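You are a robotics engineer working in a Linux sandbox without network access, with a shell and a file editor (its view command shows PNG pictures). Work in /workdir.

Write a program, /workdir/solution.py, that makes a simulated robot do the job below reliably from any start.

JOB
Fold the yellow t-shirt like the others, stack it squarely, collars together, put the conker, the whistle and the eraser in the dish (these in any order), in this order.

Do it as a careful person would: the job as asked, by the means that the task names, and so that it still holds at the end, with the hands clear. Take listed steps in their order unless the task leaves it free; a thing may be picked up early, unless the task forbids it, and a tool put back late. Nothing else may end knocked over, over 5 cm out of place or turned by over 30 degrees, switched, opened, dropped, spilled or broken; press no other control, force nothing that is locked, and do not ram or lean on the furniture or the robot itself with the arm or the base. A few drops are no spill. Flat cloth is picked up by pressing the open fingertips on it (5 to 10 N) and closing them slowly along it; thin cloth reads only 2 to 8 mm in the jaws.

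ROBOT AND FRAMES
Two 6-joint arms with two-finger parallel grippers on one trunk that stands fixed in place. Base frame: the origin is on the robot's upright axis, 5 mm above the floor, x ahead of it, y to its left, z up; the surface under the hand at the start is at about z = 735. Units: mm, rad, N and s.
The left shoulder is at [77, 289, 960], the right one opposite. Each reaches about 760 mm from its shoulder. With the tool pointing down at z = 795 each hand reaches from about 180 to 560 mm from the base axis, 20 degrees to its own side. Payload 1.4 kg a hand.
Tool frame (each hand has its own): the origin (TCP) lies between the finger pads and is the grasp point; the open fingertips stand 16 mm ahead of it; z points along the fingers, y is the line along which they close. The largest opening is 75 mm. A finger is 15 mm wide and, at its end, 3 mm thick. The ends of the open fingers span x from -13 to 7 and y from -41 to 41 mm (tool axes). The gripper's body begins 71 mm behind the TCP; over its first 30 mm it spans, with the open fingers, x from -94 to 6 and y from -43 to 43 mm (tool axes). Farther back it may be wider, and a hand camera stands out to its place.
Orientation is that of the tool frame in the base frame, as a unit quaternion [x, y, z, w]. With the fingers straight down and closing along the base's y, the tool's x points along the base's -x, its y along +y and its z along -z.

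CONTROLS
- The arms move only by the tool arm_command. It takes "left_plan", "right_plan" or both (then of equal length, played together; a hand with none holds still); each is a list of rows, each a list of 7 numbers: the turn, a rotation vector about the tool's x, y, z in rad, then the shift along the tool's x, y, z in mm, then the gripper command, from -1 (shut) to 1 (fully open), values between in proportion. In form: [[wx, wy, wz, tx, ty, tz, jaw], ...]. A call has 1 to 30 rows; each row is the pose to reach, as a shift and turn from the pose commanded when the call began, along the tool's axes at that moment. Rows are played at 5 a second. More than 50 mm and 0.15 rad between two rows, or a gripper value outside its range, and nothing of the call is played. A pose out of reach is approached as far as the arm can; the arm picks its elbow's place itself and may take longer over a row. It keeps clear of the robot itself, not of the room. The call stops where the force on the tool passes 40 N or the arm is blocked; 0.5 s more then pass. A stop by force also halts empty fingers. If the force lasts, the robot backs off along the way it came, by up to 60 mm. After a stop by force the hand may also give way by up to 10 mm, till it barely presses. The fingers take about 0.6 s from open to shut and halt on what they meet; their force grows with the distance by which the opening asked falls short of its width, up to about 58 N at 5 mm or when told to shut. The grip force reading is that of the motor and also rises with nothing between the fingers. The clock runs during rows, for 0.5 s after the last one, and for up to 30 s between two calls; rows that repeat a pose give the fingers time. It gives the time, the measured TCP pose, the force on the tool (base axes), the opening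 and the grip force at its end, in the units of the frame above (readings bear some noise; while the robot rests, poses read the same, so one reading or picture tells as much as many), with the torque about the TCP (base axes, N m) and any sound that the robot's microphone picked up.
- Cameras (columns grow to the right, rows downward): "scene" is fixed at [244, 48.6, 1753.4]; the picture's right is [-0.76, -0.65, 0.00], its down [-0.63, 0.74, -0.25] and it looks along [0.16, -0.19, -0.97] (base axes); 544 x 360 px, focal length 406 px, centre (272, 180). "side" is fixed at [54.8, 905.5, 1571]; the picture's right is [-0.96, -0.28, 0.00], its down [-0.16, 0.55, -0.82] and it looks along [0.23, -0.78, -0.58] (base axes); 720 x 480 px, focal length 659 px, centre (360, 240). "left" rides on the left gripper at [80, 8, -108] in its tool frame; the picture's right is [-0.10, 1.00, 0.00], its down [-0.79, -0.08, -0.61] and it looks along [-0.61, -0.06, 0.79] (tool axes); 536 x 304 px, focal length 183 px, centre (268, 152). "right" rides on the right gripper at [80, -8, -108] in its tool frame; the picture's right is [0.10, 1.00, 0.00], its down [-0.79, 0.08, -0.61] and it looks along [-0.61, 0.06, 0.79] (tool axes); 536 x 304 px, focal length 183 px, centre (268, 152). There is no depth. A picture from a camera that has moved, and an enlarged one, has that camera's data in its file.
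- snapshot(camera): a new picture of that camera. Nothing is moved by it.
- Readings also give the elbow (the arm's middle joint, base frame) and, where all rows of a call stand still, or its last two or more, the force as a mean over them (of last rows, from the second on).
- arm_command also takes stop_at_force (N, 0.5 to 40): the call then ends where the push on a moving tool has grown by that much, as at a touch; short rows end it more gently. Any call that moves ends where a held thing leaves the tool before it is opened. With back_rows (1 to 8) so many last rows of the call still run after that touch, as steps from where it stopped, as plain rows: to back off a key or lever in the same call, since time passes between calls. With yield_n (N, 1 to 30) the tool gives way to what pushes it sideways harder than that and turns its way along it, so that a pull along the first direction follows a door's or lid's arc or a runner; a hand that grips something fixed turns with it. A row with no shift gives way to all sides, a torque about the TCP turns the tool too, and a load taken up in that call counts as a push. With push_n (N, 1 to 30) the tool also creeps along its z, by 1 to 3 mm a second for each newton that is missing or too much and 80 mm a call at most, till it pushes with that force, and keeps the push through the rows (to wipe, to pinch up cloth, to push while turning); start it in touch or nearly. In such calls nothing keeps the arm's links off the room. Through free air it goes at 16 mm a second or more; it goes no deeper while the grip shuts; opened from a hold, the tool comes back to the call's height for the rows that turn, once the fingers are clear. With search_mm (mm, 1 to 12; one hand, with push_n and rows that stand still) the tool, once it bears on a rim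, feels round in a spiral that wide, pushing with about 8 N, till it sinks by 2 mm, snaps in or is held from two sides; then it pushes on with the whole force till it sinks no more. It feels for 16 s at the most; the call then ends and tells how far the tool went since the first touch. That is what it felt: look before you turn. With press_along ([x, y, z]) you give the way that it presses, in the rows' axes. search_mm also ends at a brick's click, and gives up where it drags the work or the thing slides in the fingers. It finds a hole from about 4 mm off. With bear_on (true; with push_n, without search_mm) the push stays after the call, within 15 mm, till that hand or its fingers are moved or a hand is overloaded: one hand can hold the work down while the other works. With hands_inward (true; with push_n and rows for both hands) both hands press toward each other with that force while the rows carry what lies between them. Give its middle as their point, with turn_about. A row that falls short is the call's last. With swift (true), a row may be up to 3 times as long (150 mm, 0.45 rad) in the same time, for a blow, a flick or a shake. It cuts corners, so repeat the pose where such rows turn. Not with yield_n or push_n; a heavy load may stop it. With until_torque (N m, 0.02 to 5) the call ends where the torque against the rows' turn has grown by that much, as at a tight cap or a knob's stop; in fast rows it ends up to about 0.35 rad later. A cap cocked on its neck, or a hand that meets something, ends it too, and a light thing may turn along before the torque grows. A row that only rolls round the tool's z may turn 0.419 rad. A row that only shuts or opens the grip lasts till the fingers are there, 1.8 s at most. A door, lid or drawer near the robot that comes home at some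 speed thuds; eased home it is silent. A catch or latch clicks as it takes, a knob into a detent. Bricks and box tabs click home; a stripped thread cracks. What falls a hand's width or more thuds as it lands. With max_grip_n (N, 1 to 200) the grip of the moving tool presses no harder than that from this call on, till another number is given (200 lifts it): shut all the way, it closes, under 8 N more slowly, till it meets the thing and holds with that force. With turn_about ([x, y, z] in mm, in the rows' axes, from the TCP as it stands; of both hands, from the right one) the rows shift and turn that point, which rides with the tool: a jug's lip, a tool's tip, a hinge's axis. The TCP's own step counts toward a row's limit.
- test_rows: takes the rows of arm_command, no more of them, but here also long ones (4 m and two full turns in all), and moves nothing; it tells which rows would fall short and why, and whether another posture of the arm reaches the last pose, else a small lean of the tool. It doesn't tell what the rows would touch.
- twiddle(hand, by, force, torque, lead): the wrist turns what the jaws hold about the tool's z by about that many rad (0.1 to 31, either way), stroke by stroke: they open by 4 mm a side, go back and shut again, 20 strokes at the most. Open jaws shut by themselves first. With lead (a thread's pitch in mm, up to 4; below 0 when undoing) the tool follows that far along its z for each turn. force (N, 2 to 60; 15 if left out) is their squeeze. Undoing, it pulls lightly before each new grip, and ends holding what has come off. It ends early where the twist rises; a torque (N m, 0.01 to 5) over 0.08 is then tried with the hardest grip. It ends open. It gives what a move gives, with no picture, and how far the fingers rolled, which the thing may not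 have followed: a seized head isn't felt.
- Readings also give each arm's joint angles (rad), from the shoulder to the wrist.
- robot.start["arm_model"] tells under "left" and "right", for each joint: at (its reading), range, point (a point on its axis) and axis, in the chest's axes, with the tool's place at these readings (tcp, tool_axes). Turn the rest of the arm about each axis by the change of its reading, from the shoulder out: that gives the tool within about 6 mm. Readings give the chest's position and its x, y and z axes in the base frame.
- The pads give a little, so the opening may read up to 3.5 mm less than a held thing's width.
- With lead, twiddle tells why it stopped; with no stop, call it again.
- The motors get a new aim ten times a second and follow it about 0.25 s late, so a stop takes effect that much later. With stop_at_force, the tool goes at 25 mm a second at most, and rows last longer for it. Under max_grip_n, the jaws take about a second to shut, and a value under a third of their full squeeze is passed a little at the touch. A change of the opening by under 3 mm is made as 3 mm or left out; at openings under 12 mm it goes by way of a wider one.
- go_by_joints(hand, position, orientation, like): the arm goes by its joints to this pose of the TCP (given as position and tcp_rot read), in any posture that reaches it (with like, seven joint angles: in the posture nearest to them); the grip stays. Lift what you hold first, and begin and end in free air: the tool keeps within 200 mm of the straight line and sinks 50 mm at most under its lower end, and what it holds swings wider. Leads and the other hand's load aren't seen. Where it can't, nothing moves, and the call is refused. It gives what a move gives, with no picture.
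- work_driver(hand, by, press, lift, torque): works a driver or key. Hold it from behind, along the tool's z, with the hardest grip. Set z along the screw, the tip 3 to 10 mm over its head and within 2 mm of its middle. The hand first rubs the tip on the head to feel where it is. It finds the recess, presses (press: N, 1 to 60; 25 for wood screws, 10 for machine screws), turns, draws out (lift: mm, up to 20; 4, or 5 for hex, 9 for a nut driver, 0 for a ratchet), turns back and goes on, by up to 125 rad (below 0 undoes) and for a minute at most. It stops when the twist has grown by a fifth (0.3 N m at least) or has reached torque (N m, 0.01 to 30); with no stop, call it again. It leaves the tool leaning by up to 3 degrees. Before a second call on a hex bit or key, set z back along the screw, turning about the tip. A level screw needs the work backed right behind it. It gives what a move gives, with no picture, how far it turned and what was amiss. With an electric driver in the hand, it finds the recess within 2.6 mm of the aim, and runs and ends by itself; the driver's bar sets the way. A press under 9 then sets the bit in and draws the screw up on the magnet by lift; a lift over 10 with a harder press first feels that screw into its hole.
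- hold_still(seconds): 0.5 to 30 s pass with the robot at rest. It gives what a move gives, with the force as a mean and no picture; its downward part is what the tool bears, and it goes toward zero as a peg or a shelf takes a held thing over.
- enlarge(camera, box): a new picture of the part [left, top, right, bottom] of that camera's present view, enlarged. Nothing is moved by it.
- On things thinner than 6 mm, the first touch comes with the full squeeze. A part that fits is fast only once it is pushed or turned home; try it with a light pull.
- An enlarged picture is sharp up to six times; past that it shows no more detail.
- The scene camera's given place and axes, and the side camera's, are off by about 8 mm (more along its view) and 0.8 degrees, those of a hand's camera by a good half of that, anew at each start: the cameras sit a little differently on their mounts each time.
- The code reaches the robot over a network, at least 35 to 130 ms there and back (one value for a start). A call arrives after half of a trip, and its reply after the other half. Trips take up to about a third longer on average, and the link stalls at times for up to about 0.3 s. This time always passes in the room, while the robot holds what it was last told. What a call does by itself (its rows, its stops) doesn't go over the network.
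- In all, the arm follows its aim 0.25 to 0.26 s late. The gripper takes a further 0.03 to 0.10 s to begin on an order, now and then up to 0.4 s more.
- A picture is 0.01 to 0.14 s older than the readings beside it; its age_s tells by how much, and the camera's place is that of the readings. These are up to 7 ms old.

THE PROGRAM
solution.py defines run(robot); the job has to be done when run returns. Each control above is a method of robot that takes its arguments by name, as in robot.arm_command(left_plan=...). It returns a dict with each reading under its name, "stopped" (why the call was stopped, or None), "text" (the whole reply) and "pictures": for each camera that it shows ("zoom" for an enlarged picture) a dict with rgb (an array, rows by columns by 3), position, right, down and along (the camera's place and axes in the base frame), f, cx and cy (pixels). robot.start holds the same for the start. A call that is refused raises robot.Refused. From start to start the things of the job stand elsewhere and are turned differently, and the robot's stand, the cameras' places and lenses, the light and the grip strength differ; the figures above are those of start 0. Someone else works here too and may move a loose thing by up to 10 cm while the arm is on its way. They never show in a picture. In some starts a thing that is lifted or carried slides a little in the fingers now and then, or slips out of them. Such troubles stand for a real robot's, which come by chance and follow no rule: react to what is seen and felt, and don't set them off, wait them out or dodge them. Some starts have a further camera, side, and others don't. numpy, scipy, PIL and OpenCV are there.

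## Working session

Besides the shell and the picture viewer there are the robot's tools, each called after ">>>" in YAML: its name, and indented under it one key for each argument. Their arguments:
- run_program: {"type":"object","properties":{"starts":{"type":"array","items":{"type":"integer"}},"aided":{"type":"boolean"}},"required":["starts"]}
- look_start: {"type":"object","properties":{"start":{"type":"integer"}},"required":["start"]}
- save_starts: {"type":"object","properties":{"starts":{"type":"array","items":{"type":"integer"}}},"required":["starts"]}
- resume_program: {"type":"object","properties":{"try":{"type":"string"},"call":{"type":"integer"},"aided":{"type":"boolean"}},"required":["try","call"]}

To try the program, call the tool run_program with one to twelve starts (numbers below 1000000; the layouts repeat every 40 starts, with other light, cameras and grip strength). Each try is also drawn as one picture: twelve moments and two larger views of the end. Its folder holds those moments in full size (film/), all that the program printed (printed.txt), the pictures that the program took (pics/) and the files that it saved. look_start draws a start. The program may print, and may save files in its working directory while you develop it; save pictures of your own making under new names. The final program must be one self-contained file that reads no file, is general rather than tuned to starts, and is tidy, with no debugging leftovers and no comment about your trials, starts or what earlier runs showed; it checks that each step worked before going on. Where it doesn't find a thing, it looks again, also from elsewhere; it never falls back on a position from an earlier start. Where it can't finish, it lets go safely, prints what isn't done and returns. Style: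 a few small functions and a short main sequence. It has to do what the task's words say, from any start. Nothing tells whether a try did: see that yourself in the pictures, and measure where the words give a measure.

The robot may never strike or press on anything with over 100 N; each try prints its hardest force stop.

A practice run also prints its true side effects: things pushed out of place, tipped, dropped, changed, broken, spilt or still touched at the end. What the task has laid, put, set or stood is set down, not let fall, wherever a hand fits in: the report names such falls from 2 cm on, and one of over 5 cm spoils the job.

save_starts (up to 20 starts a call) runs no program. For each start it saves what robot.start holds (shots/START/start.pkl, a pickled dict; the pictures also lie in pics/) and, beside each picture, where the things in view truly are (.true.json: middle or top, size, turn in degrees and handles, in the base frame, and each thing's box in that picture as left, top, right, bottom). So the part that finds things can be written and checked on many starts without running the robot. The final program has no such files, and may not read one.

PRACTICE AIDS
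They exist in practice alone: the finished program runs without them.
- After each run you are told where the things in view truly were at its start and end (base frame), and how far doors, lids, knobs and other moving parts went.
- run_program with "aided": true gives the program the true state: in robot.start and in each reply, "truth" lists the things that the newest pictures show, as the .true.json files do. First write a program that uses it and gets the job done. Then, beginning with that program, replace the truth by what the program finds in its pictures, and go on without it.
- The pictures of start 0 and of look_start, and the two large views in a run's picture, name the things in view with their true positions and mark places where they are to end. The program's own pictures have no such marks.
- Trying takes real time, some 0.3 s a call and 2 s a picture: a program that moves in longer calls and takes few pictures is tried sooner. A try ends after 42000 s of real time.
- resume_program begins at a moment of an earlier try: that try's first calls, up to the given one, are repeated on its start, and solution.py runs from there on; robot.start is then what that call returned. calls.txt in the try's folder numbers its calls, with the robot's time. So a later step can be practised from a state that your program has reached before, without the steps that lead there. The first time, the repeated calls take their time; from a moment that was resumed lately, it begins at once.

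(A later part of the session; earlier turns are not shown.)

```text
truly, at the start (base frame, mm): yellow t-shirt middle [470.0, 291.0, 734.0], its own corners (two of the hem, then the upper outer ends) [[251.0, 475.0, 734.0], [226.0, 143.0, 734.0], [564.0, 31.0, 735.0], [603.0, 534.0, 735.0]], the middle of its top edge [672.0, 276.0, 734.0], 100% lying open; conker middle [294.0, -64.0, 744.0], turned 30.0 degrees; finds dish top [290.0, -250.0, 736.0], turned 77.0 degrees; whistle middle [286.0, -1.0, 741.0], turned 174.0 degrees; eraser middle [355.0, 2.0, 740.0], turned -31.0 degrees; dish middle [290.0, -250.0, 746.0], turned 77.0 degrees; folded green t-shirt middle [509.0, -185.0, 784.0], turned -91.0 degrees; folded white t-shirt middle [514.0, -191.0, 763.0], turned -90.0 degrees; folded blue t-shirt middle [518.0, -187.0, 742.0], turned -92.0 degrees
truly, at the end (base frame, mm): yellow t-shirt middle [470.0, 291.0, 734.0], its own corners (two of the hem, then the upper outer ends) [[251.0, 475.0, 734.0], [226.0, 143.0, 734.0], [564.0, 31.0, 735.0], [603.0, 534.0, 735.0]], the middle of its top edge [672.0, 276.0, 734.0], 100% lying open; conker middle [294.0, -64.0, 744.0], turned 30.0 degrees; finds dish top [290.0, -250.0, 736.0], turned 77.0 degrees; whistle middle [286.0, -1.0, 741.0], turned 174.0 degrees; eraser middle [355.0, 2.0, 740.0], turned -31.0 degrees; dish middle [290.0, -250.0, 746.0], turned 77.0 degrees; walnut bar middle [581.0, 766.0, 740.0], turned -89.0 degrees; folded green t-shirt middle [509.0, -185.0, 784.0], turned -91.0 degrees; folded white t-shirt middle [514.0, -191.0, 763.0], turned -90.0 degrees; folded blue t-shirt middle [518.0, -187.0, 742.0], turned -92.0 degrees
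[2.1 rt2] right n=7 cmd [ 280. -400. 1000.] err [-6.   1.3 -2.8] rot [ 0.2  0.9 -0.3] F [-2.4, 1.4, -1.0] gap 75.0 0.0  
!! [ 0.3 -1.  -0. ] [ 0.7  0.2 -0.6] [500.2 474.9 747.3]
[6.1 rt6] left n=15 cmd [488.7 473.4 807. ] err [-1.1 -4.   1.7] rot [-0.1 -0.1 -0.8] F [-2.7, -1.3, 1.0] gap 38.9 0.0  
[8.9 rt57] left n=13 cmd [513.7 479.2 720.2] err [-22.7  -9.   42.1] rot [-0.8 -7.1 -1.5] F [0.8, 0.4, -0.1] gap 38.9 0.2  stopped in row 12 (left hand): the force on the tool passed its limit at 45 N (the readings are from after the stop); the commanded pose is now the measured one
    {'stops so far': '1, the hardest at 45 N', 'stopped in row 12 (left hand)': 'the force on the tool passed its limit at 45 N (the readings are from after the stop); the commanded pose is now the measured one'}
Traceback (most recent call last):
  File "solution.py", line 253, in run
    if s in(129,409): scoop(b,P,yaw,{129:50,409:68}[s])
                      ~~~~~^^^^^^^^^^^^^^^^^^^^^^^^^^^^
  File "solution.py", line 224, in scoop
    b.send({h:[pressed(h,t-v*55-off*k/4,R,F,g*(1-k/4)) for k in(1,2,3,4,4)]})
    ~~~~~~^^^^^^^^^^^^^^^^^^^^^^^^^^^^^^^^^^^^^^^^^^^^^^^^^^^^^^^^^^^^^^^^^^^
  File "solution.py", line 49, in send
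    s.r=r=s.robot.arm_command(**args,**kw)
          ~~~~~~~~~~~~~~~~~~~^^^^^^^^^^^^^
Refused: row 1 steps farther than a row can; nothing moved

start 169: the program ran to its end; ended at 56 s after 66 calls; force stops 0; side effects: none; picture: runs/006_start169/film.png
truly, at the start (base frame, mm): yellow t-shirt middle [470.0, 291.0, 747.0], its own corners (two of the hem, then the upper outer ends) [[251.0, 475.0, 747.0], [226.0, 143.0, 747.0], [564.0, 31.0, 748.0], [603.0, 534.0, 748.0]], the middle of its top edge [672.0, 276.0, 747.0], 100% lying open; conker middle [294.0, -64.0, 757.0], turned 30.0 degrees; finds dish top [290.0, -250.0, 749.0], turned 77.0 degrees; whistle middle [286.0, -1.0, 754.0], turned 174.0 degrees; eraser middle [355.0, 2.0, 753.0], turned -31.0 degrees; dish middle [290.0, -250.0, 759.0], turned 77.0 degrees; folded green t-shirt middle [509.0, -185.0, 797.0], turned -91.0 degrees; folded white t-shirt middle [514.0, -191.0, 776.0], turned -90.0 degrees; folded blue t-shirt middle [518.0, -187.0, 755.0], turned -92.0 degrees
truly, at the end (base frame, mm): yellow t-shirt middle [470.0, 291.0, 747.0], its own corners (two of the hem, then the upper outer ends) [[251.0, 475.0, 747.0], [226.0, 143.0, 747.0], [564.0, 31.0, 748.0], [603.0, 534.0, 748.0]], the middle of its top edge [672.0, 276.0, 747.0], 100% lying open; conker middle [294.0, -64.0, 757.0], turned 30.0 degrees; finds dish top [290.0, -250.0, 749.0], turned 77.0 degrees; whistle middle [286.0, -1.0, 754.0], turned 174.0 degrees; eraser middle [355.0, 2.0, 753.0], turned -31.0 degrees; dish middle [290.0, -250.0, 759.0], turned 77.0 degrees
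s the arm can': 'row 1 (row 1: the arm would meet the other arm; short by 21.0 mm and 0.087 rad)'}
[47.5 rt65] left n=13 cmd [ 601.4 -108.8 1043.2] err [ -27.9  259.5 -132.5] rot [-13.1  51.7  24.2] F [-6.6, 3.0, -0.4] gap 0.0 45.1  
[47.5 rt65] right n=13 cmd [ 598.1 -262.3 1043.3] err [-399.   377.1 -171.4] rot [37.7 48.5 -8.8] F [-0.5, 5.3, 4.3] gap 0.0 45.4  
    {'right hand out of reach, approached as far as the arm can': "row 6 (row 6: the arm would meet the robot's body; short by 17.0 mm and 0.017 rad)"}
[48.8 rt67] left n=7 cmd [ 506.8 -107.2  920.6] err [ 12.1 225.8 -17.2] rot [-12.1  46.   24.8] F [5.8, -1.4, -0.4] gap 0.0 45.0  
[48.8 rt67] right n=7 cmd [ 503.5 -260.7  920.8] err [-344.3  385.9  -47. ] rot [ 36.2  41.2 -10.9] F [1.6, -0.4, 0.2] gap 0.0 44.9  
    {'right hand out of reach, approached as far as the arm can': "row 3 (row 3: the arm would meet the robot's body; short by 22.0 mm and 0.017 rad)"}
[49.6 rt68] left n=6 cmd [ 422.2 -105.7  828. ] err [ 81.3 215.7  76.7] rot [-7.3 24.4 26.5] F [4.0, -1.5, -1.3] gap 0.0 45.2  
[49.6 rt68] right n=6 cmd [ 419.  -259.2  828.4] err [-259.6  384.3   45.2] rot [ 31.9  17.  -18. ] F [0.5, -0.9, 1.0] gap 0.0 45.5  
    {'right hand out of reach, approached as far as the arm can': "row 1 (row 1: the arm would meet the robot's body; short by 22.0 mm and 0.07 rad)"}
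[50.9 rt71] left n=1 cmd [ 422.2 -105.7  828. ] err [ 80.9 216.1  77.1] rot [-7.3 24.4 26.6] F [3.3, -0.5, -0.7] gap 30.0 0.1  
[50.9 rt71] right n=1 cmd [ 419.  -259.2  828.4] err [-250.6  375.8   50.6] rot [ 31.1  13.  -19.5] F [0.5, -4.1, 5.2] gap 29.5 0.1  
[53.0 rt73] left n=8 cmd [ 382.2 -105.   948. ] err [128.6 225.9  86.7] rot [-8.2 24.3 26.5] F [-5.8, 2.4, -3.6] gap 30.0 0.0  
[53.0 rt73] right n=8 cmd [ 379.  -258.5  948.4] err [-232.4  328.4   31.1] rot [ 32.2  16.6 -18.5] F [-0.8, 5.7, 0.6] gap 30.0 0.1  
[55.8 rt76] left n=17 cmd [ 250.  560. 1000.] err [ 13.5 -85.6  87.6] rot [  3.9   9.4 -17.4] F [1.0, -1.5, -1.3] gap 30.0 0.1  
[55.8 rt76] right n=17 cmd [ 280. -400. 1000.] err [-217.2  394.2  -11.7] rot [19.6 -3.8  8.4] F [0.5, 4.0, 1.6] gap 30.0 0.1  
    {'left hand out of reach, approached as far as the arm can': 'row 11 (row 11: joint 4 at its end (1 is at the shoulder); short by 8.0 mm and 0.035 rad)'}
SHIRT {'centre': [470.0, 291.0, 747.0], 'top_z': 753.0, 'own_corners': [[251.0, 475.0, 747.0], [226.0, 143.0, 747.0], [564.0, 31.0, 748.0], [603.0, 534.0, 748.0]], 'lies_open': 1.0, 'neck': [672.0, 276.0, 747.0]}

start 209: the program ran to its end; ended at 77 s after 70 calls; force stops 0; side effects: none; picture: runs/006_start209/film.png
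truly, at the start (base frame, mm): yellow t-shirt middle [470.0, 291.0, 732.0], its own corners (two of the hem, then the upper outer ends) [[252.0, 475.0, 732.0], [226.0, 143.0, 732.0], [564.0, 31.0, 733.0], [604.0, 534.0, 733.0]], the middle of its top edge [672.0, 275.0, 732.0], 100% lying open; conker middle [294.0, -64.0, 742.0], turned 30.0 degrees; finds dish top [290.0, -250.0, 734.0], turned 77.0 degrees; whistle middle [286.0, -1.0, 739.0], turned 174.0 degrees; eraser middle [355.0, 2.0, 738.0], turned -32.0 degrees; folded green t-shirt middle [509.0, -185.0, 782.0], turned -91.0 degrees; dish middle [290.0, -250.0, 744.0], turned 77.0 degrees; folded white t-shirt middle [514.0, -192.0, 761.0], turned -90.0 degrees; folded blue t-shirt middle [518.0, -188.0, 740.0], turned -92.0 degrees
truly, at the end (base frame, mm): yellow t-shirt middle [281.0, 8.0, 725.0], its own corners (two of the hem, then the upper outer ends) [[209.0, -45.0, 595.0], [236.0, -7.0, 620.0], [380.0, 95.0, 732.0], [320.0, 91.0, 731.0]], the middle of its top edge [393.0, 149.0, 733.0], 35% lying open; conker middle [294.0, -64.0, 742.0], turned 30.0 degrees; finds dish top [290.0, -250.0, 734.0], turned 77.0 degrees; dish middle [290.0, -250.0, 744.0], turned 77.0 degrees; folded green t-shirt middle [509.0, -185.0, 782.0], turned -91.0 degrees; folded white t-shirt middle [514.0, -192.0, 761.0], turned -90.0 degrees; folded blue t-shirt middle [518.0, -188.0, 740.0], turned -92.0 degrees
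.9] F [0.2, 4.7, -0.3] gap 8.0 33.5  
    {'left hand out of reach, approached as far as the arm can': "row 4 (row 4: the arm can't take that pose from this posture; short by 9.0 mm and 0.017 rad)", 'stops so far': 1}
[71.2 rt1420] left n=7 cmd [ 506.8 -107.2  905.6] err [100.9 500.8  62.2] rot [-9.1 29.2 93.4] F [-2.0, 1.3, 0.8] gap 0.0 45.7  
[71.2 rt1420] right n=7 cmd [ 503.4 -260.2  905.8] err [-294.9  233.7   39.2] rot [ 25.1  17.1 -47.5] F [1.7, -8.8, 0.0] gap 8.0 33.8  
    {'left hand out of reach, approached as far as the arm can': "row 1 (row 1: the arm can't take that pose from this posture; short by 11.0 mm and 0.017 rad)", 'stops so far': 1}
[72.2 rt1442] left n=6 cmd [ 422.2 -105.7  813. ] err [183.5 495.2 154.6] rot [10.3  9.9 92.5] F [-4.2, 0.3, -0.6] gap 0.0 44.8  
[72.2 rt1442] right n=6 cmd [ 418.9 -258.7  813.5] err [-219.9  246.7  123.7] rot [ 15.2  -2.9 -51.4] F [1.1, -4.8, -1.5] gap 8.0 33.4  
    {'left hand out of reach, approached as far as the arm can': "row 1 (row 1: the arm can't take that pose from this posture; short by 16.0 mm and 0.052 rad)", 'stops so far': 1}
[73.8 rt1478] left n=1 cmd [ 422.2 -105.7  813. ] err [184.3 494.7 157.2] rot [ 9.7  9.5 92.5] F [-2.6, 0.3, 0.5] gap 30.1 0.1  
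[73.8 rt1478] right n=1 cmd [ 418.9 -258.7  813.5] err [-219.7  247.   123.8] rot [ 15.1  -3.  -51.1] F [0.4, -0.9, 0.4] gap 30.1 0.1  
    {'stops so far': 1}
[74.9 rt1498] left n=8 cmd [ 382.2 -105.   933. ] err [224.5 491.7  37.5] rot [ 9.5  9.6 92.4] F [-2.1, 0.4, 1.0] gap 30.1 0.1  
[74.9 rt1498] right n=8 cmd [ 378.9 -258.   933.5] err [-187.6  256.8   12.2] rot [ 15.5  -3.  -51. ] F [2.0, -7.2, -1.2] gap 30.1 0.1  
    {'left hand out of reach, approached as far as the arm can': "row 1 (row 1: the arm can't take that pose from this posture; short by 13.0 mm and 0.0 rad)", 'stops so far': 1}
[76.2 rt1523] left n=17 cmd [ 250.  560. 1000.] err [ 247.9 -203.4   -3.9] rot [ 42.8  16.9 -13.3] F [10.9, -2.7, 2.8] gap 30.1 0.0  
[76.2 rt1523] right n=17 cmd [ 280. -400. 1000.] err [-114.   395.5  -57.1] rot [-32.5 -24.7  17.7] F [0.9, 0.4, -1.4] gap 30.1 0.0  
    {'right hand out of reach, approached as far as the arm can': 'row 3 (row 3: joint 4 at its end (1 is at the shoulder); short by 7.0 mm and 0.052 rad)', 'stops so far': 1}
SHIRT {'centre': [281.0, 8.0, 725.0], 'top_z': 775.0, 'own_corners': [[209.0, -45.0, 595.0], [236.0, -7.0, 620.0], [380.0, 95.0, 732.0], [320.0, 91.0, 731.0]], 'lies_open': 0.35, 'neck': [393.0, 149.0, 733.0]}

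start 249: the program crashed; ended at 54 s after 53 calls; force stops 0; side effects: child tee is still touched; picture: runs/006_start249/film.png
truly, at the start (base frame, mm): yellow t-shirt middle [470.0, 291.0, 745.0], its own corners (two of the hem, then the upper outer ends) [[252.0, 475.0, 745.0], [226.0, 143.0, 745.0], [564.0, 31.0, 746.0], [604.0, 534.0, 746.0]], the middle of its top edge [672.0, 275.0, 745.0], 100% lying open; conker middle [294.0, -64.0, 755.0], turned 30.0 degrees; finds dish top [290.0, -250.0, 747.0], turned 77.0 degrees; whistle middle [286.0, -1.0, 752.0], turned 174.0 degrees; eraser middle [355.0, 2.0, 751.0], turned -32.0 degrees; dish middle [290.0, -250.0, 757.0], turned 77.0 degrees; folded green t-shirt middle [509.0, -185.0, 795.0], turned -91.0 degrees; folded white t-shirt middle [514.0, -192.0, 774.0], turned -90.0 degrees; folded blue t-shirt middle [518.0, -188.0, 753.0], turned -92.0 degrees
truly, at the end (base frame, mm): yellow t-shirt middle [530.0, 201.0, 755.0], its own corners (two of the hem, then the upper outer ends) [[322.0, 288.0, 749.0], [360.0, 52.0, 751.0], [516.0, 94.0, 766.0], [624.0, 375.0, 754.0]], the middle of its top edge [680.0, 147.0, 745.0], 63% lying open; conker middle [294.0, -64.0, 755.0], turned 30.0 degrees; finds dish top [290.0, -250.0, 747.0], turned 77.0 degrees; whistle middle [286.0, -1.0, 752.0], turned 174.0 degrees; eraser middle [355.0, 2.0, 751.0], turned -32.0 degrees; dish middle [290.0, -250.0, 757.0], turned 77.0 degrees; folded green t-shirt middle [509.0, -185.0, 795.0], turned -91.0 degrees; folded blue t-shirt middle [518.0, -188.0, 753.0], turned -92.0 degrees; folded white t-shirt middle [514.0, -192.0, 774.0], turned -90.0 degrees; folding card middle [801.0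, -112.0, 876.0], turned -90.0 degrees
=16 cmd [437.3  87.5 802.8] err [-240.2   -8.5   45.1] rot [ 13.1  -3.8 -21.5] F [-1.5, -3.6, -0.1] gap 43.0 0.0  
    {'right hand out of reach, approached as far as the arm can': "row 8 (row 8: the arm would meet the robot's body; short by 29.0 mm and 0.07 rad)", 'stops so far': 1}
[53.7 rt847] left n=7 cmd [430.7 249.3 733.7] err [  30.3 -103.4   37.8] rot [ 2.9 -1.3 47. ] F [0.5, 0.3, -1.1] gap 59.8 0.0  stopped in row 2 (right hand): the arm was blocked (hand on the robot's body); the commanded pose is now the measured one
[53.7 rt847] right n=7 cmd [414.6  62.3 715.2] err [-212.9   15.1  132.7] rot [ 17.7 -10.6 -22. ] F [1.1, -0.8, 0.4] gap 59.9 0.1  stopped in row 2 (right hand): the arm was blocked (hand on the robot's body); the commanded pose is now the measured one
    {'right hand out of reach, approached as far as the arm can': "row 1 (row 1: the arm would meet the robot's body; short by 14.0 mm and 0.0 rad)", 'stops so far': 2, 'stopped in row 2 (right hand)': "the arm was blocked (hand on the robot's body); the commanded pose is now the measured one"}
   tip err left [ 14.9 -92.1  14.1]
   tip err right [-232.7   -7.6   91.3]
Traceback (most recent call last):
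  File "solution.py", line 251, in run
    if s in V: ball(b,P,yaw,T,*V[s]); return
               ~~~~^^^^^^^^^^^^^^^^^
  File "solution.py", line 195, in ball
    g,spec=grab(b,lambda g:{h:(M[h],R[h],g,u*4) for h in HANDS},60,F)
           ~~~~^^^^^^^^^^^^^^^^^^^^^^^^^^^^^^^^^^^^^^^^^^^^^^^^^^^^^^
  File "solution.py", line 149, in grab
    spec=mk(g); gaps=pinch(b,spec,F)
                     ~~~~~^^^^^^^^^^
  File "solution.py", line 121, in pinch
    b.send({h:[pressed(h,t+s*k/n,R,F,g*(1-k/n)) for k in range(1,n+1)]+[pressed(h,t+s,R,F,0)] for h,(t,R,g,s) in spec.items()})
    ~~~~~~^^^^^^^^^^^^^^^^^^^^^^^^^^^^^^^^^^^^^^^^^^^^^^^^^^^^^^^^^^^^^^^^^^^^^^^^^^^^^^^^^^^^^^^^^^^^^^^^^^^^^^^^^^^^^^^^^^^^^
  File "solution.py", line 49, in send
    s.r=r=s.robot.arm_command(**args,**kw)
          ~~~~~~~~~~~~~~~~~~~^^^^^^^^^^^^^
Refused: row 1 steps farther than a row can; nothing moved

start 289: the program crashed; ended at 39 s after 41 calls; force stops 1, the hardest at 43 N; side effects: found eraser is still touched; child tee is still touched; picture: runs/006_start289/film.png
truly, at the start (base frame, mm): yellow t-shirt middle [470.0, 291.0, 741.0], its own corners (two of the hem, then the upper outer ends) [[251.0, 475.0, 740.0], [226.0, 143.0, 741.0], [564.0, 31.0, 741.0], [603.0, 534.0, 741.0]], the middle of its top edge [672.0, 276.0, 740.0], 100% lying open; conker middle [294.0, -64.0, 750.0], turned 30.0 degrees; finds dish top [290.0, -250.0, 742.0], turned 77.0 degrees; whistle middle [286.0, -1.0, 747.0], turned 174.0 degrees; eraser middle [355.0, 2.0, 746.0], turned -31.0 degrees; dish middle [290.0, -250.0, 752.0], turned 77.0 degrees; folded green t-shirt middle [509.0, -185.0, 790.0], turned -91.0 degrees; folded white t-shirt middle [514.0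, -191.0, 769.0], turned -90.0 degrees; folded blue t-shirt middle [518.0, -187.0, 748.0], turned -92.0 degrees
truly, at the end (base frame, mm): yellow t-shirt middle [467.0, 262.0, 747.0], its own corners (two of the hem, then the upper outer ends) [[276.0, 322.0, 740.0], [391.0, 88.0, 741.0], [608.0, 130.0, 741.0], [637.0, 349.0, 740.0]], the middle of its top edge [579.0, 390.0, 744.0], 52% lying open; finds dish top [290.0, -250.0, 742.0], turned 77.0 degrees; whistle middle [286.0, -1.0, 747.0], turned 174.0 degrees; eraser middle [440.0, 191.0, 747.0], turned -8.0 degrees; folded green t-shirt middle [509.0, -185.0, 790.0], turned -91.0 degrees; folded blue t-shirt middle [518.0, -187.0, 748.0], turned -92.0 degrees; walnut bar middle [581.0, 766.0, 747.0], turned -89.0 degrees; folded white t-shirt middle [514.0, -191.0, 769.0], turned -90.0 degrees; dish middle [290.0, -250.0, 752.0], turned 77.0 degrees
ap 54.7 0.1  
[38.1 rt545] right n=16 cmd [439.5 116.4 797.4] err [-47.8  87.2 -24.3] rot [  0.3  -2.7 -13.5] F [-2.8, -6.3, 18.6] gap 56.6 0.1  
    {'right hand out of reach, approached as far as the arm can': 'row 14 (row 14: the arm is stretched; short by 5.0 mm and 0.017 rad)', 'stops so far': 1}
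[39.1 rt570] left n=8 cmd [433.7 278.3 729. ] err [-19.8 133.9  37. ] rot [21.8 17.5 23.5] F [0.2, -0.5, 1.6] gap 59.8 0.1  stopped in row 3 (left hand): the force on the tool passed its limit at 43 N (the readings are from after the stop); the commanded pose is now the measured one
[39.1 rt570] right n=8 cmd [413.6  84.6 704.2] err [-22.6 112.5  71.4] rot [  5.6  -9.2 -13.3] F [0.6, 0.5, 0.8] gap 59.8 0.2  stopped in row 3 (left hand): the force on the tool passed its limit at 43 N (the readings are from after the stop); the commanded pose is now the measured one
    {'stops so far': '2, the hardest at 43 N', 'stopped in row 3 (left hand)': 'the force on the tool passed its limit at 43 N (the readings are from after the stop); the commanded pose is now the measured one'}
   tip err left [-41.5 146.7  13.6]
   tip err right [-46.7  80.1  23.2]
Traceback (most recent call last):
  File "solution.py", line 251, in run
    if s in V: ball(b,P,yaw,T,*V[s]); return
               ~~~~^^^^^^^^^^^^^^^^^
  File "solution.py", line 195, in ball
    g,spec=grab(b,lambda g:{h:(M[h],R[h],g,u*4) for h in HANDS},60,F)
           ~~~~^^^^^^^^^^^^^^^^^^^^^^^^^^^^^^^^^^^^^^^^^^^^^^^^^^^^^^
  File "solution.py", line 149, in grab
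    spec=mk(g); gaps=pinch(b,spec,F)
                     ~~~~~^^^^^^^^^^
  File "solution.py", line 121, in pinch
    b.send({h:[pressed(h,t+s*k/n,R,F,g*(1-k/n)) for k in range(1,n+1)]+[pressed(h,t+s,R,F,0)] for h,(t,R,g,s) in spec.items()})
    ~~~~~~^^^^^^^^^^^^^^^^^^^^^^^^^^^^^^^^^^^^^^^^^^^^^^^^^^^^^^^^^^^^^^^^^^^^^^^^^^^^^^^^^^^^^^^^^^^^^^^^^^^^^^^^^^^^^^^^^^^^^
  File "solution.py", line 49, in send
    s.r=r=s.robot.arm_command(**args,**kw)
          ~~~~~~~~~~~~~~~~~~~^^^^^^^^^^^^^
Refused: row 1 steps farther than a row can; nothing moved

start 329: the program ran to its end; ended at 78 s after 74 calls; force stops 3, the hardest at 61 N; side effects: child pile was pushed out of place; picture: runs/006_start329/film.png
truly, at the start (base frame, mm): yellow t-shirt middle [470.0, 291.0, 734.0], its own corners (two of the hem, then the upper outer ends) [[251.0, 475.0, 733.0], [226.0, 143.0, 733.0], [564.0, 31.0, 734.0], [603.0, 534.0, 734.0]], the middle of its top edge [672.0, 276.0, 733.0], 100% lying open; conker middle [294.0, -64.0, 743.0], turned 30.0 degrees; finds dish top [290.0, -250.0, 735.0], turned 77.0 degrees; whistle middle [286.0, -1.0, 740.0], turned 174.0 degrees; eraser middle [355.0, 2.0, 739.0], turned -31.0 degrees; dish middle [290.0, -250.0, 745.0], turned 77.0 degrees; folded green t-shirt middle [509.0, -185.0, 783.0], turned -91.0 degrees; folded white t-shirt middle [514.0, -191.0, 762.0], turned -90.0 degrees; folded blue t-shirt middle [518.0, -187.0, 741.0], turned -92.0 degrees
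truly, at the end (base frame, mm): yellow t-shirt middle [451.0, 169.0, 735.0], its own corners (two of the hem, then the upper outer ends) [[236.0, 330.0, 733.0], [222.0, 16.0, 742.0], [524.0, 135.0, 732.0], [591.0, 394.0, 733.0]], the middle of its top edge [645.0, 132.0, 733.0], 86% lying open; conker middle [294.0, -64.0, 743.0], turned 30.0 degrees; finds dish top [295.0, -291.0, 735.0], turned 79.0 degrees; whistle middle [299.0, -2.0, 740.0], turned -171.0 degrees; eraser middle [355.0, 2.0, 739.0], turned -31.0 degrees; dish middle [295.0, -291.0, 745.0], turned 79.0 degrees; folded green t-shirt middle [527.0, -265.0, 783.0], turned -112.0 degrees; folded white t-shirt middle [529.0, -253.0, 762.0], turned -108.0 degrees; folded blue t-shirt middle [536.0, -245.0, 741.0], turned -110.0 degrees
5  51.7 -16.9] F [-2.3, 0.6, 5.1] gap 0.0 0.1  stopped in row 2 (right hand): the force on the tool passed its limit at 48 N (the readings are from after the stop); the commanded pose is now the measured one
    {'stops so far': '3, the hardest at 60 N', 'stopped in row 2 (right hand)': 'the force on the tool passed its limit at 48 N (the readings are from after the stop); the commanded pose is now the measured one'}
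[69.8 rt730] left n=7 cmd [ 422.2 -105.7  815. ] err [145.7 -17.9 -56.4] rot [-5.3 21.2 12.9] F [-9.3, 8.4, 2.6] gap 0.0 45.8  stopped in row 2 (right hand): the force on the tool passed its limit at 61 N (the readings are from after the stop); the commanded pose is now the measured one
[69.8 rt730] right n=7 cmd [ 418.9 -258.7  815.5] err [-127.5   56.5  -61.4] rot [ 11.   29.5 -17.8] F [0.5, -0.9, 4.3] gap 0.0 0.4  stopped in row 2 (right hand): the force on the tool passed its limit at 61 N (the readings are from after the stop); the commanded pose is now the measured one
    {'stops so far': '4, the hardest at 61 N', 'stopped in row 2 (right hand)': 'the force on the tool passed its limit at 61 N (the readings are from after the stop); the commanded pose is now the measured one'}
[71.4 rt736] left n=1 cmd [ 567.9 -123.6  758.6] err [ 0.2  1.  -2.9] rot [-5.  21.  13.2] F [2.1, -1.7, 1.8] gap 30.0 0.1  
[71.4 rt736] right n=1 cmd [ 291.4 -202.2  754.1] err [10.7 -3.7  4.8] rot [ 10.6  26.4 -18.7] F [-1.9, -3.3, 5.6] gap 30.0 0.0  
    {'stops so far': '4, the hardest at 61 N'}
[73.8 rt741] left n=9 cmd [ 527.9 -122.9  878.6] err [45.6  6.8 11.4] rot [-5.9 20.  13.4] F [-5.1, 4.5, -0.7] gap 30.0 0.1  
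[73.8 rt741] right n=9 cmd [ 252.4 -201.   875.3] err [ 59.2 -20.9  -2.8] rot [ 10.7  29.9 -18. ] F [3.0, 2.2, -1.9] gap 30.0 0.1  
    {'stops so far': '4, the hardest at 61 N'}
[77.6 rt744] left n=17 cmd [ 250.  560. 1000.] err [ -20.3 -100.4   48.5] rot [-1.9 18.   4.9] F [-2.2, -2.0, -2.7] gap 30.0 0.1  
[77.6 rt744] right n=17 cmd [ 280. -400. 1000.] err [ 43.9 -32.3 -52.2] rot [  9.6  25.7 -12. ] F [-6.1, 3.7, -1.8] gap 30.0 0.0  
    {'left hand out of reach, approached as far as the arm can': 'row 16 (row 16: joint 4 at its end (1 is at the shoulder); short by 12.0 mm and 0.035 rad)', 'stops so far': '4, the hardest at 61 N'}
SHIRT {'centre': [451.0, 169.0, 735.0], 'top_z': 758.0, 'own_corners': [[236.0, 330.0, 733.0], [222.0, 16.0, 742.0], [524.0, 135.0, 732.0], [591.0, 394.0, 733.0]], 'lies_open': 0.86, 'neck': [645.0, 132.0, 733.0]}

start 369: the program ran to its end; ended at 82 s after 70 calls; force stops 0; side effects: none; picture: runs/006_start369/film.png
truly, at the start (base frame, mm): yellow t-shirt middle [470.0, 291.0, 750.0], its own corners (two of the hem, then the upper outer ends) [[252.0, 475.0, 749.0], [226.0, 143.0, 750.0], [564.0, 31.0, 750.0], [604.0, 534.0, 750.0]], the middle of its top edge [672.0, 275.0, 749.0], 100% lying open; conker middle [294.0, -64.0, 760.0], turned 30.0 degrees; finds dish top [290.0, -250.0, 752.0], turned 77.0 degrees; whistle middle [286.0, -1.0, 757.0], turned 174.0 degrees; eraser middle [355.0, 2.0, 756.0], turned -32.0 degrees; dish middle [290.0, -250.0, 762.0], turned 77.0 degrees; folded green t-shirt middle [509.0, -185.0, 800.0], turned -91.0 degrees; folded white t-shirt middle [514.0, -192.0, 778.0], turned -90.0 degrees; folded blue t-shirt middle [518.0, -188.0, 758.0], turned -92.0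 degrees
truly, at the end (base frame, mm): yellow t-shirt middle [490.0, 140.0, 759.0], its own corners (two of the hem, then the upper outer ends) [[321.0, 122.0, 752.0], [258.0, 44.0, 749.0], [549.0, 150.0, 749.0], [569.0, 134.0, 749.0]], the middle of its top edge [638.0, 137.0, 749.0], 51% lying open; conker middle [294.0, -64.0, 760.0], turned 30.0 degrees; finds dish top [290.0, -250.0, 752.0], turned 77.0 degrees; whistle middle [286.0, -1.0, 757.0], turned 174.0 degrees; eraser middle [355.0, 2.0, 756.0], turned -32.0 degrees; dish middle [290.0, -250.0, 762.0], turned 77.0 degrees
 45.5  
[63.5 rt882] right n=7 cmd [401.6  53.7 691.9] err [ 38.6 -38.7  74.3] rot [  6.5 -10.7  -9.9] F [0.6, -2.5, 14.1] gap 0.0 45.6  
   tip err left [-86.5   8.1   5.3]
   tip err right [ -1.2 -87.3   3.5]
PINCH 75 16 {'left': 0.0, 'right': 0.0}
[66.0 rt886] left n=9 cmd [444.5 255.5 890.7] err [-43.   -5.3  36.2] rot [0.4 4.5 0.8] F [2.8, -0.3, -2.0] gap 0.0 45.3  
[66.0 rt886] right n=9 cmd [432.3 102.  891.2] err [-11.  -69.   10.7] rot [-1.4  3.7 -9.4] F [3.5, 4.0, 0.0] gap 0.0 45.3  
[67.8 rt889] left n=6 cmd [ 438.3  256.  1055. ] err [-32.   -6.4  33.9] rot [0.4 4.5 0.7] F [3.6, 1.1, 3.3] gap 0.0 45.3  
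[67.8 rt889] right n=6 cmd [ 425.8  102.5 1055.3] err [ -0.2 -63.    8. ] rot [-2.1  3.5 -9.1] F [2.4, 1.6, 0.3] gap 0.0 45.5  
[71.2 rt893] left n=13 cmd [ 601.4 -108.8 1046.2] err [-30.8  -2.3  32.8] rot [-0.4  3.7  0.4] F [-6.3, 8.1, -0.9] gap 0.0 45.0  
[71.2 rt893] right n=13 cmd [ 598.2 -262.8 1046.3] err [-65.9 -87.   13.4] rot [-1.1  3.5 -9.4] F [-4.2, 0.5, -0.3] gap 0.0 45.7  
[73.2 rt895] left n=7 cmd [ 506.8 -107.2  923.6] err [-37.7  -5.   24.9] rot [1.4 4.  0.4] F [2.2, -1.5, 0.2] gap 0.0 45.6  
[73.2 rt895] right n=7 cmd [ 503.6 -261.2  923.8] err [-63.4 -74.   23.7] rot [-1.3  2.7 -9.2] F [2.5, 0.3, -4.4] gap 0.0 45.4  
[75.1 rt898] left n=6 cmd [ 422.2 -105.7  831. ] err [-39.6  -4.9  36.4] rot [0.3 3.1 1.3] F [0.8, -0.1, -1.6] gap 0.0 45.1  
[75.1 rt898] right n=6 cmd [ 419.1 -259.7  831.3] err [-65.1 -63.8  28.9] rot [-1.4  1.7 -9.2] F [2.1, 0.0, -0.7] gap 0.0 45.1  
[76.2 rt900] left n=1 cmd [ 422.2 -105.7  831. ] err [-39.8  -4.5  36.1] rot [0.4 3.1 1.1] F [1.8, -3.3, -2.5] gap 29.9 0.1  
[76.2 rt900] right n=1 cmd [ 419.1 -259.7  831.3] err [-66.2 -63.5  27.9] rot [-1.3  2.  -9.2] F [2.1, -0.5, -2.5] gap 29.9 0.1  
[78.3 rt902] left n=8 cmd [ 382.2 -105.   951. ] err [-36.3  -7.5  29.3] rot [0.9 3.9 0.5] F [-0.3, 1.2, -1.6] gap 29.9 0.1  
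[78.3 rt902] right n=8 cmd [ 379.1 -259.   951.3] err [-62.7 -51.9  24.9] rot [-1.2  2.7 -8.6] F [1.2, -0.2, -3.9] gap 29.9 0.0  
[82.3 rt906] left n=17 cmd [ 250.  560. 1000.] err [-37.5 -10.6  50.3] rot [0.4 3.4 0.1] F [-1.9, -4.2, -5.2] gap 29.9 0.0  
[82.3 rt906] right n=17 cmd [ 280. -400. 1000.] err [-82.1 -34.1  34.8] rot [-1.4  1.6 -8.5] F [-1.1, 3.0, -3.0] gap 29.9 0.1  
SHIRT {'centre': [490.0, 140.0, 759.0], 'top_z': 789.0, 'own_corners': [[321.0, 122.0, 752.0], [258.0, 44.0, 749.0], [549.0, 150.0, 749.0], [569.0, 134.0, 749.0]], 'lies_open': 0.51, 'neck': [638.0, 137.0, 749.0]}

start 409: the program ran to its end; ended at 35 s after 25 calls; force stops 0; side effects: none; picture: runs/006_start409/film.png
truly, at the start (base frame, mm): yellow t-shirt middle [470.0, 291.0, 746.0], its own corners (two of the hem, then the upper outer ends) [[251.0, 475.0, 746.0], [226.0, 143.0, 746.0], [564.0, 31.0, 747.0], [603.0, 534.0, 747.0]], the middle of its top edge [672.0, 276.0, 746.0], 100% lying open; conker middle [294.0, -64.0, 756.0], turned 30.0 degrees; finds dish top [290.0, -250.0, 748.0], turned 77.0 degrees; whistle middle [286.0, -1.0, 753.0], turned 174.0 degrees; eraser middle [355.0, 2.0, 752.0], turned -31.0 degrees; folded green t-shirt middle [509.0, -185.0, 796.0], turned -91.0 degrees; dish middle [290.0, -250.0, 758.0], turned 77.0 degrees; folded white t-shirt middle [514.0, -191.0, 775.0], turned -90.0 degrees; folded blue t-shirt middle [518.0, -187.0, 754.0], turned -92.0 degrees
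truly, at the end (base frame, mm): yellow t-shirt middle [479.0, 313.0, 747.0], its own corners (two of the hem, then the upper outer ends) [[283.0, 511.0, 746.0], [229.0, 188.0, 746.0], [556.0, 49.0, 746.0], [607.0, 544.0, 745.0]], the middle of its top edge [678.0, 287.0, 746.0], 100% lying open; conker middle [294.0, -64.0, 756.0], turned 30.0 degrees; finds dish top [290.0, -250.0, 748.0], turned 77.0 degrees; whistle middle [286.0, -1.0, 753.0], turned 174.0 degrees; eraser middle [355.0, 2.0, 752.0], turned -31.0 degrees; dish middle [290.0, -250.0, 758.0], turned 77.0 degrees; folded green t-shirt middle [509.0, -185.0, 796.0], turned -91.0 degrees; folded white t-shirt middle [514.0, -191.0, 775.0], turned -90.0 degrees; folded blue t-shirt middle [518.0, -187.0, 754.0], turned -92.0 degrees
[2.0 rt2] right n=7 cmd [ 280. -400. 1000.] err [-3.6  2.1 -4.3] rot [ 0.2  1.2 -0.4] F [-1.2, 1.0, -3.1] gap 75.0 0.0  
!! [ 0.3 -1.  -0. ] [ 0.9  0.3 -0.4] [495.1 473.3 762.5]
[6.3 rt5] left n=16 cmd [481.3 471.  818.2] err [-0.2 -3.8 -1.3] rot [ 0.1  0.4 -0.7] F [-1.6, -1.1, 3.2] gap 39.0 0.2  
[9.5 rt66] left n=13 cmd [511.6 477.7 725.4] err [17.8  7.  44.6] rot [ 3.  -8.4 -1. ] F [-4.3, -0.8, 7.7] gap 38.7 0.2  
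[11.3 rt111] left n=5 cmd [504.5 475.3 707.9] err [21.9 11.  51. ] rot [ 3.3 -8.9 -0.3] F [-3.8, -1.4, 12.8] gap 2.6 15.3  
[12.8 rt148] left n=4 cmd [548.  492.2 818.2] err [-4.7 -1.1 -9. ] rot [-0.9  1.1 -0.2] F [-1.9, -0.6, -4.6] gap 2.6 15.1  
[16.1 rt212] left n=13 cmd [481.3 471.  848.2] err [ 2.1  0.  -2.4] rot [-0.1 -0.4  0.6] F [2.8, 1.1, -4.0] gap 40.2 0.0  
SHIRT {'centre': [480.0, 313.0, 747.0], 'top_z': 761.0, 'own_corners': [[283.0, 511.0, 746.0], [229.0, 188.0, 746.0], [558.0, 48.0, 746.0], [607.0, 544.0, 745.0]], 'lies_open': 1.0, 'neck': [678.0, 287.0, 746.0]}
[19.2 rt216] left n=12 cmd [ 250.  560. 1000.] err [ 3.5 -2.1 -9.2] rot [-1.4  0.1  0.1] F [0.4, -2.5, -4.4] gap 40.2 0.1  
[19.2 rt216] right n=12 cmd [ 280. -400. 1000.] err [-3.6  1.9 -4.3] rot [ 0.2  1.2 -0.5] F [-0.2, 0.6, -1.8] gap 75.0 0.0  
!! [-1.   0.1 -0. ] [ 0.1  0.9 -0.4] [414.4 116.6 762.5]
[22.2 rt218] right n=12 cmd [415.3 102.6 818.2] err [-0.6 -1.3  2.5] rot [-0.5 -0.2 -0.6] F [-5.3, -4.6, 4.3] gap 40.0 0.1  
[25.4 rt228] right n=13 cmd [408.9 144.1 730.9] err [29.4 -4.9 44. ] rot [ 5.2 -4.5 -0.6] F [-4.2, -10.4, 10.4] gap 39.7 0.1  
[27.2 rt258] right n=5 cmd [408.  136.6 713.4] err [23.5  8.5 47.3] rot [ 5.4 -6.   0.5] F [-4.0, -5.5, 11.2] gap 0.0 39.6  
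[28.7 rt279] right n=4 cmd [420.7 172.4 818.2] err [ -2.8  -4.3 -11.4] rot [-0.8  0.2 -0.1] F [0.7, 0.1, -1.8] gap 0.0 39.6  
[32.0 rt295] right n=13 cmd [415.3 102.6 848.2] err [ 0.4  0.6 -6.8] rot [-0.3  0.2 -0.1] F [1.9, 3.2, -2.8] gap 40.3 0.0  
SHIRT {'centre': [479.0, 313.0, 747.0], 'top_z': 761.0, 'own_corners': [[283.0, 511.0, 746.0], [229.0, 188.0, 746.0], [556.0, 49.0, 746.0], [607.0, 544.0, 745.0]], 'lies_open': 1.0, 'neck': [678.0, 287.0, 746.0]}
[35.1 rt298] left n=12 cmd [ 250.  560. 1000.] err [ 3.3 -1.9 -8.8] rot [-1.3  0.1  0.2] F [0.7, 0.3, -1.8] gap 40.2 0.0  
[35.1 rt298] right n=12 cmd [ 280. -400. 1000.] err [-1.9 -0.8 -3.4] rot [0.9 0.3 0.2] F [2.3, 0.2, -1.2] gap 40.3 0.0

start 449: the program ran to its end; ended at 100 s after 78 calls; force stops 0; side effects: none; picture: runs/006_start449/film.png
truly, at the start (base frame, mm): yellow t-shirt middle [470.0, 291.0, 748.0], its own corners (two of the hem, then the upper outer ends) [[251.0, 475.0, 747.0], [226.0, 143.0, 748.0], [564.0, 31.0, 748.0], [603.0, 534.0, 748.0]], the middle of its top edge [672.0, 276.0, 747.0], 100% lying open; conker middle [294.0, -64.0, 757.0], turned 30.0 degrees; finds dish top [290.0, -250.0, 749.0], turned 77.0 degrees; whistle middle [286.0, -1.0, 754.0], turned 174.0 degrees; eraser middle [355.0, 2.0, 753.0], turned -31.0 degrees; dish middle [290.0, -250.0, 759.0], turned 77.0 degrees; folded green t-shirt middle [509.0, -185.0, 797.0], turned -91.0 degrees; folded white t-shirt middle [514.0, -191.0, 776.0], turned -90.0 degrees; folded blue t-shirt middle [518.0, -187.0, 755.0], turned -92.0 degrees
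truly, at the end (base frame, mm): yellow t-shirt middle [495.0, 127.0, 760.0], its own corners (two of the hem, then the upper outer ends) [[342.0, 181.0, 753.0], [264.0, 49.0, 747.0], [543.0, 144.0, 746.0], [589.0, 122.0, 750.0]], the middle of its top edge [679.0, 148.0, 747.0], 48% lying open; conker middle [294.0, -64.0, 757.0], turned 30.0 degrees; finds dish top [290.0, -250.0, 749.0], turned 77.0 degrees; whistle middle [286.0, -1.0, 754.0], turned 174.0 degrees; eraser middle [317.0, 21.0, 753.0], turned -23.0 degrees; dish middle [290.0, -250.0, 759.0], turned 77.0 degrees
8 716.8] err [ -4.9 -70.6  47.4] rot [  1.4  -2.5 -11.3] F [-2.2, -2.3, 6.0] gap 0.0 45.2  
   tip err left [-79.4   4.4  22.1]
   tip err right [-27.8 -96.6   4.2]
PINCH 75 10 {'left': 0.0, 'right': 0.0}
[82.4 rt1082] left n=8 cmd [443.  241.  887.7] err [-41.7  -5.2  40. ] rot [0.5 5.1 0.8] F [5.0, 0.6, 0.9] gap 0.0 45.3  
[82.4 rt1082] right n=8 cmd [431.1  88.5 888.4] err [-13.9 -80.5  15.8] rot [ -2.1   3.7 -11.7] F [2.7, 1.9, 0.9] gap 0.0 44.9  
[84.3 rt1084] left n=6 cmd [ 436.8  241.5 1052. ] err [-30.   -6.   38.3] rot [0.2 5.3 0.7] F [2.4, 1.7, 1.9] gap 0.0 45.2  
[84.3 rt1084] right n=6 cmd [ 424.5   89.  1052.4] err [ -5.9 -74.6  13.4] rot [ -2.4   3.6 -11.3] F [0.3, -0.2, -0.1] gap 0.0 45.2  
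[87.7 rt1088] left n=13 cmd [ 601.4 -108.8 1044.2] err [-27.3  -0.5  28. ] rot [0.2 4.9 0.5] F [-6.4, 8.3, -1.4] gap 0.0 45.6  
[87.7 rt1088] right n=13 cmd [ 597.9 -261.8 1044.3] err [ -82.5 -102.4   21. ] rot [ -1.6   4.1 -11.8] F [-5.5, 2.1, -0.3] gap 0.0 45.1  
[89.8 rt1091] left n=7 cmd [ 506.8 -107.2  921.6] err [-33.1  -5.   25.9] rot [1.7 5.1 0.5] F [3.2, -3.9, -0.8] gap 0.0 44.4  
[89.8 rt1091] right n=7 cmd [ 503.4 -260.2  921.8] err [-80.6 -87.4  28.4] rot [ -2.    3.5 -11.4] F [3.5, -2.2, -0.4] gap 0.0 45.0  
[91.7 rt1093] left n=6 cmd [ 422.2 -105.7  829. ] err [-37.9  -6.1  40.1] rot [0.4 4.  1.1] F [0.9, -1.9, -0.8] gap 0.0 45.2  
[91.7 rt1093] right n=6 cmd [ 418.9 -258.7  829.5] err [-81.9 -71.9  37.1] rot [ -1.9   2.1 -11.2] F [4.6, -2.3, -0.4] gap 0.0 45.3  
[93.0 rt1096] left n=1 cmd [ 422.2 -105.7  829. ] err [-39.4  -4.1  37.3] rot [0.8 4.1 1. ] F [1.4, -1.8, -0.3] gap 30.0 0.1  
[93.0 rt1096] right n=1 cmd [ 418.9 -258.7  829.5] err [-83.7 -72.5  35.4] rot [ -1.8   2.7 -11.2] F [1.7, 0.6, -1.5] gap 30.0 0.1  
[95.2 rt1098] left n=8 cmd [ 382.2 -105.   949. ] err [-34.3  -7.3  34.1] rot [1.  5.1 0.5] F [-0.4, 2.2, -3.5] gap 30.0 0.0  
[95.2 rt1098] right n=8 cmd [ 378.9 -258.   949.5] err [-77.  -59.7  34.4] rot [ -1.5   2.8 -10.9] F [-0.1, -1.4, -2.9] gap 30.0 0.1  
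[99.2 rt1101] left n=17 cmd [ 250.  560. 1000.] err [-36.2  -9.9  60.2] rot [0.5 4.1 0.3] F [-1.8, -4.3, -4.0] gap 30.0 0.0  
[99.2 rt1101] right n=17 cmd [ 280. -400. 1000.] err [-100.6  -37.9   45.4] rot [ -2.4   2.7 -10.7] F [-0.2, 2.7, -3.3] gap 30.0 0.0  
SHIRT {'centre': [495.0, 127.0, 760.0], 'top_z': 789.0, 'own_corners': [[342.0, 181.0, 753.0], [264.0, 49.0, 747.0], [543.0, 144.0, 746.0], [589.0, 122.0, 750.0]], 'lies_open': 0.48, 'neck': [679.0, 148.0, 747.0]}
```

```bash
cd /workdir; ls runs
```

```text
002_start2
003_start0
004_start0
004_start4
004_start9
006_start129
006_start169
006_start209
006_start249
006_start289
006_start329
006_start369
006_start409
006_start449
006_start49
006_start89
006_start9
```

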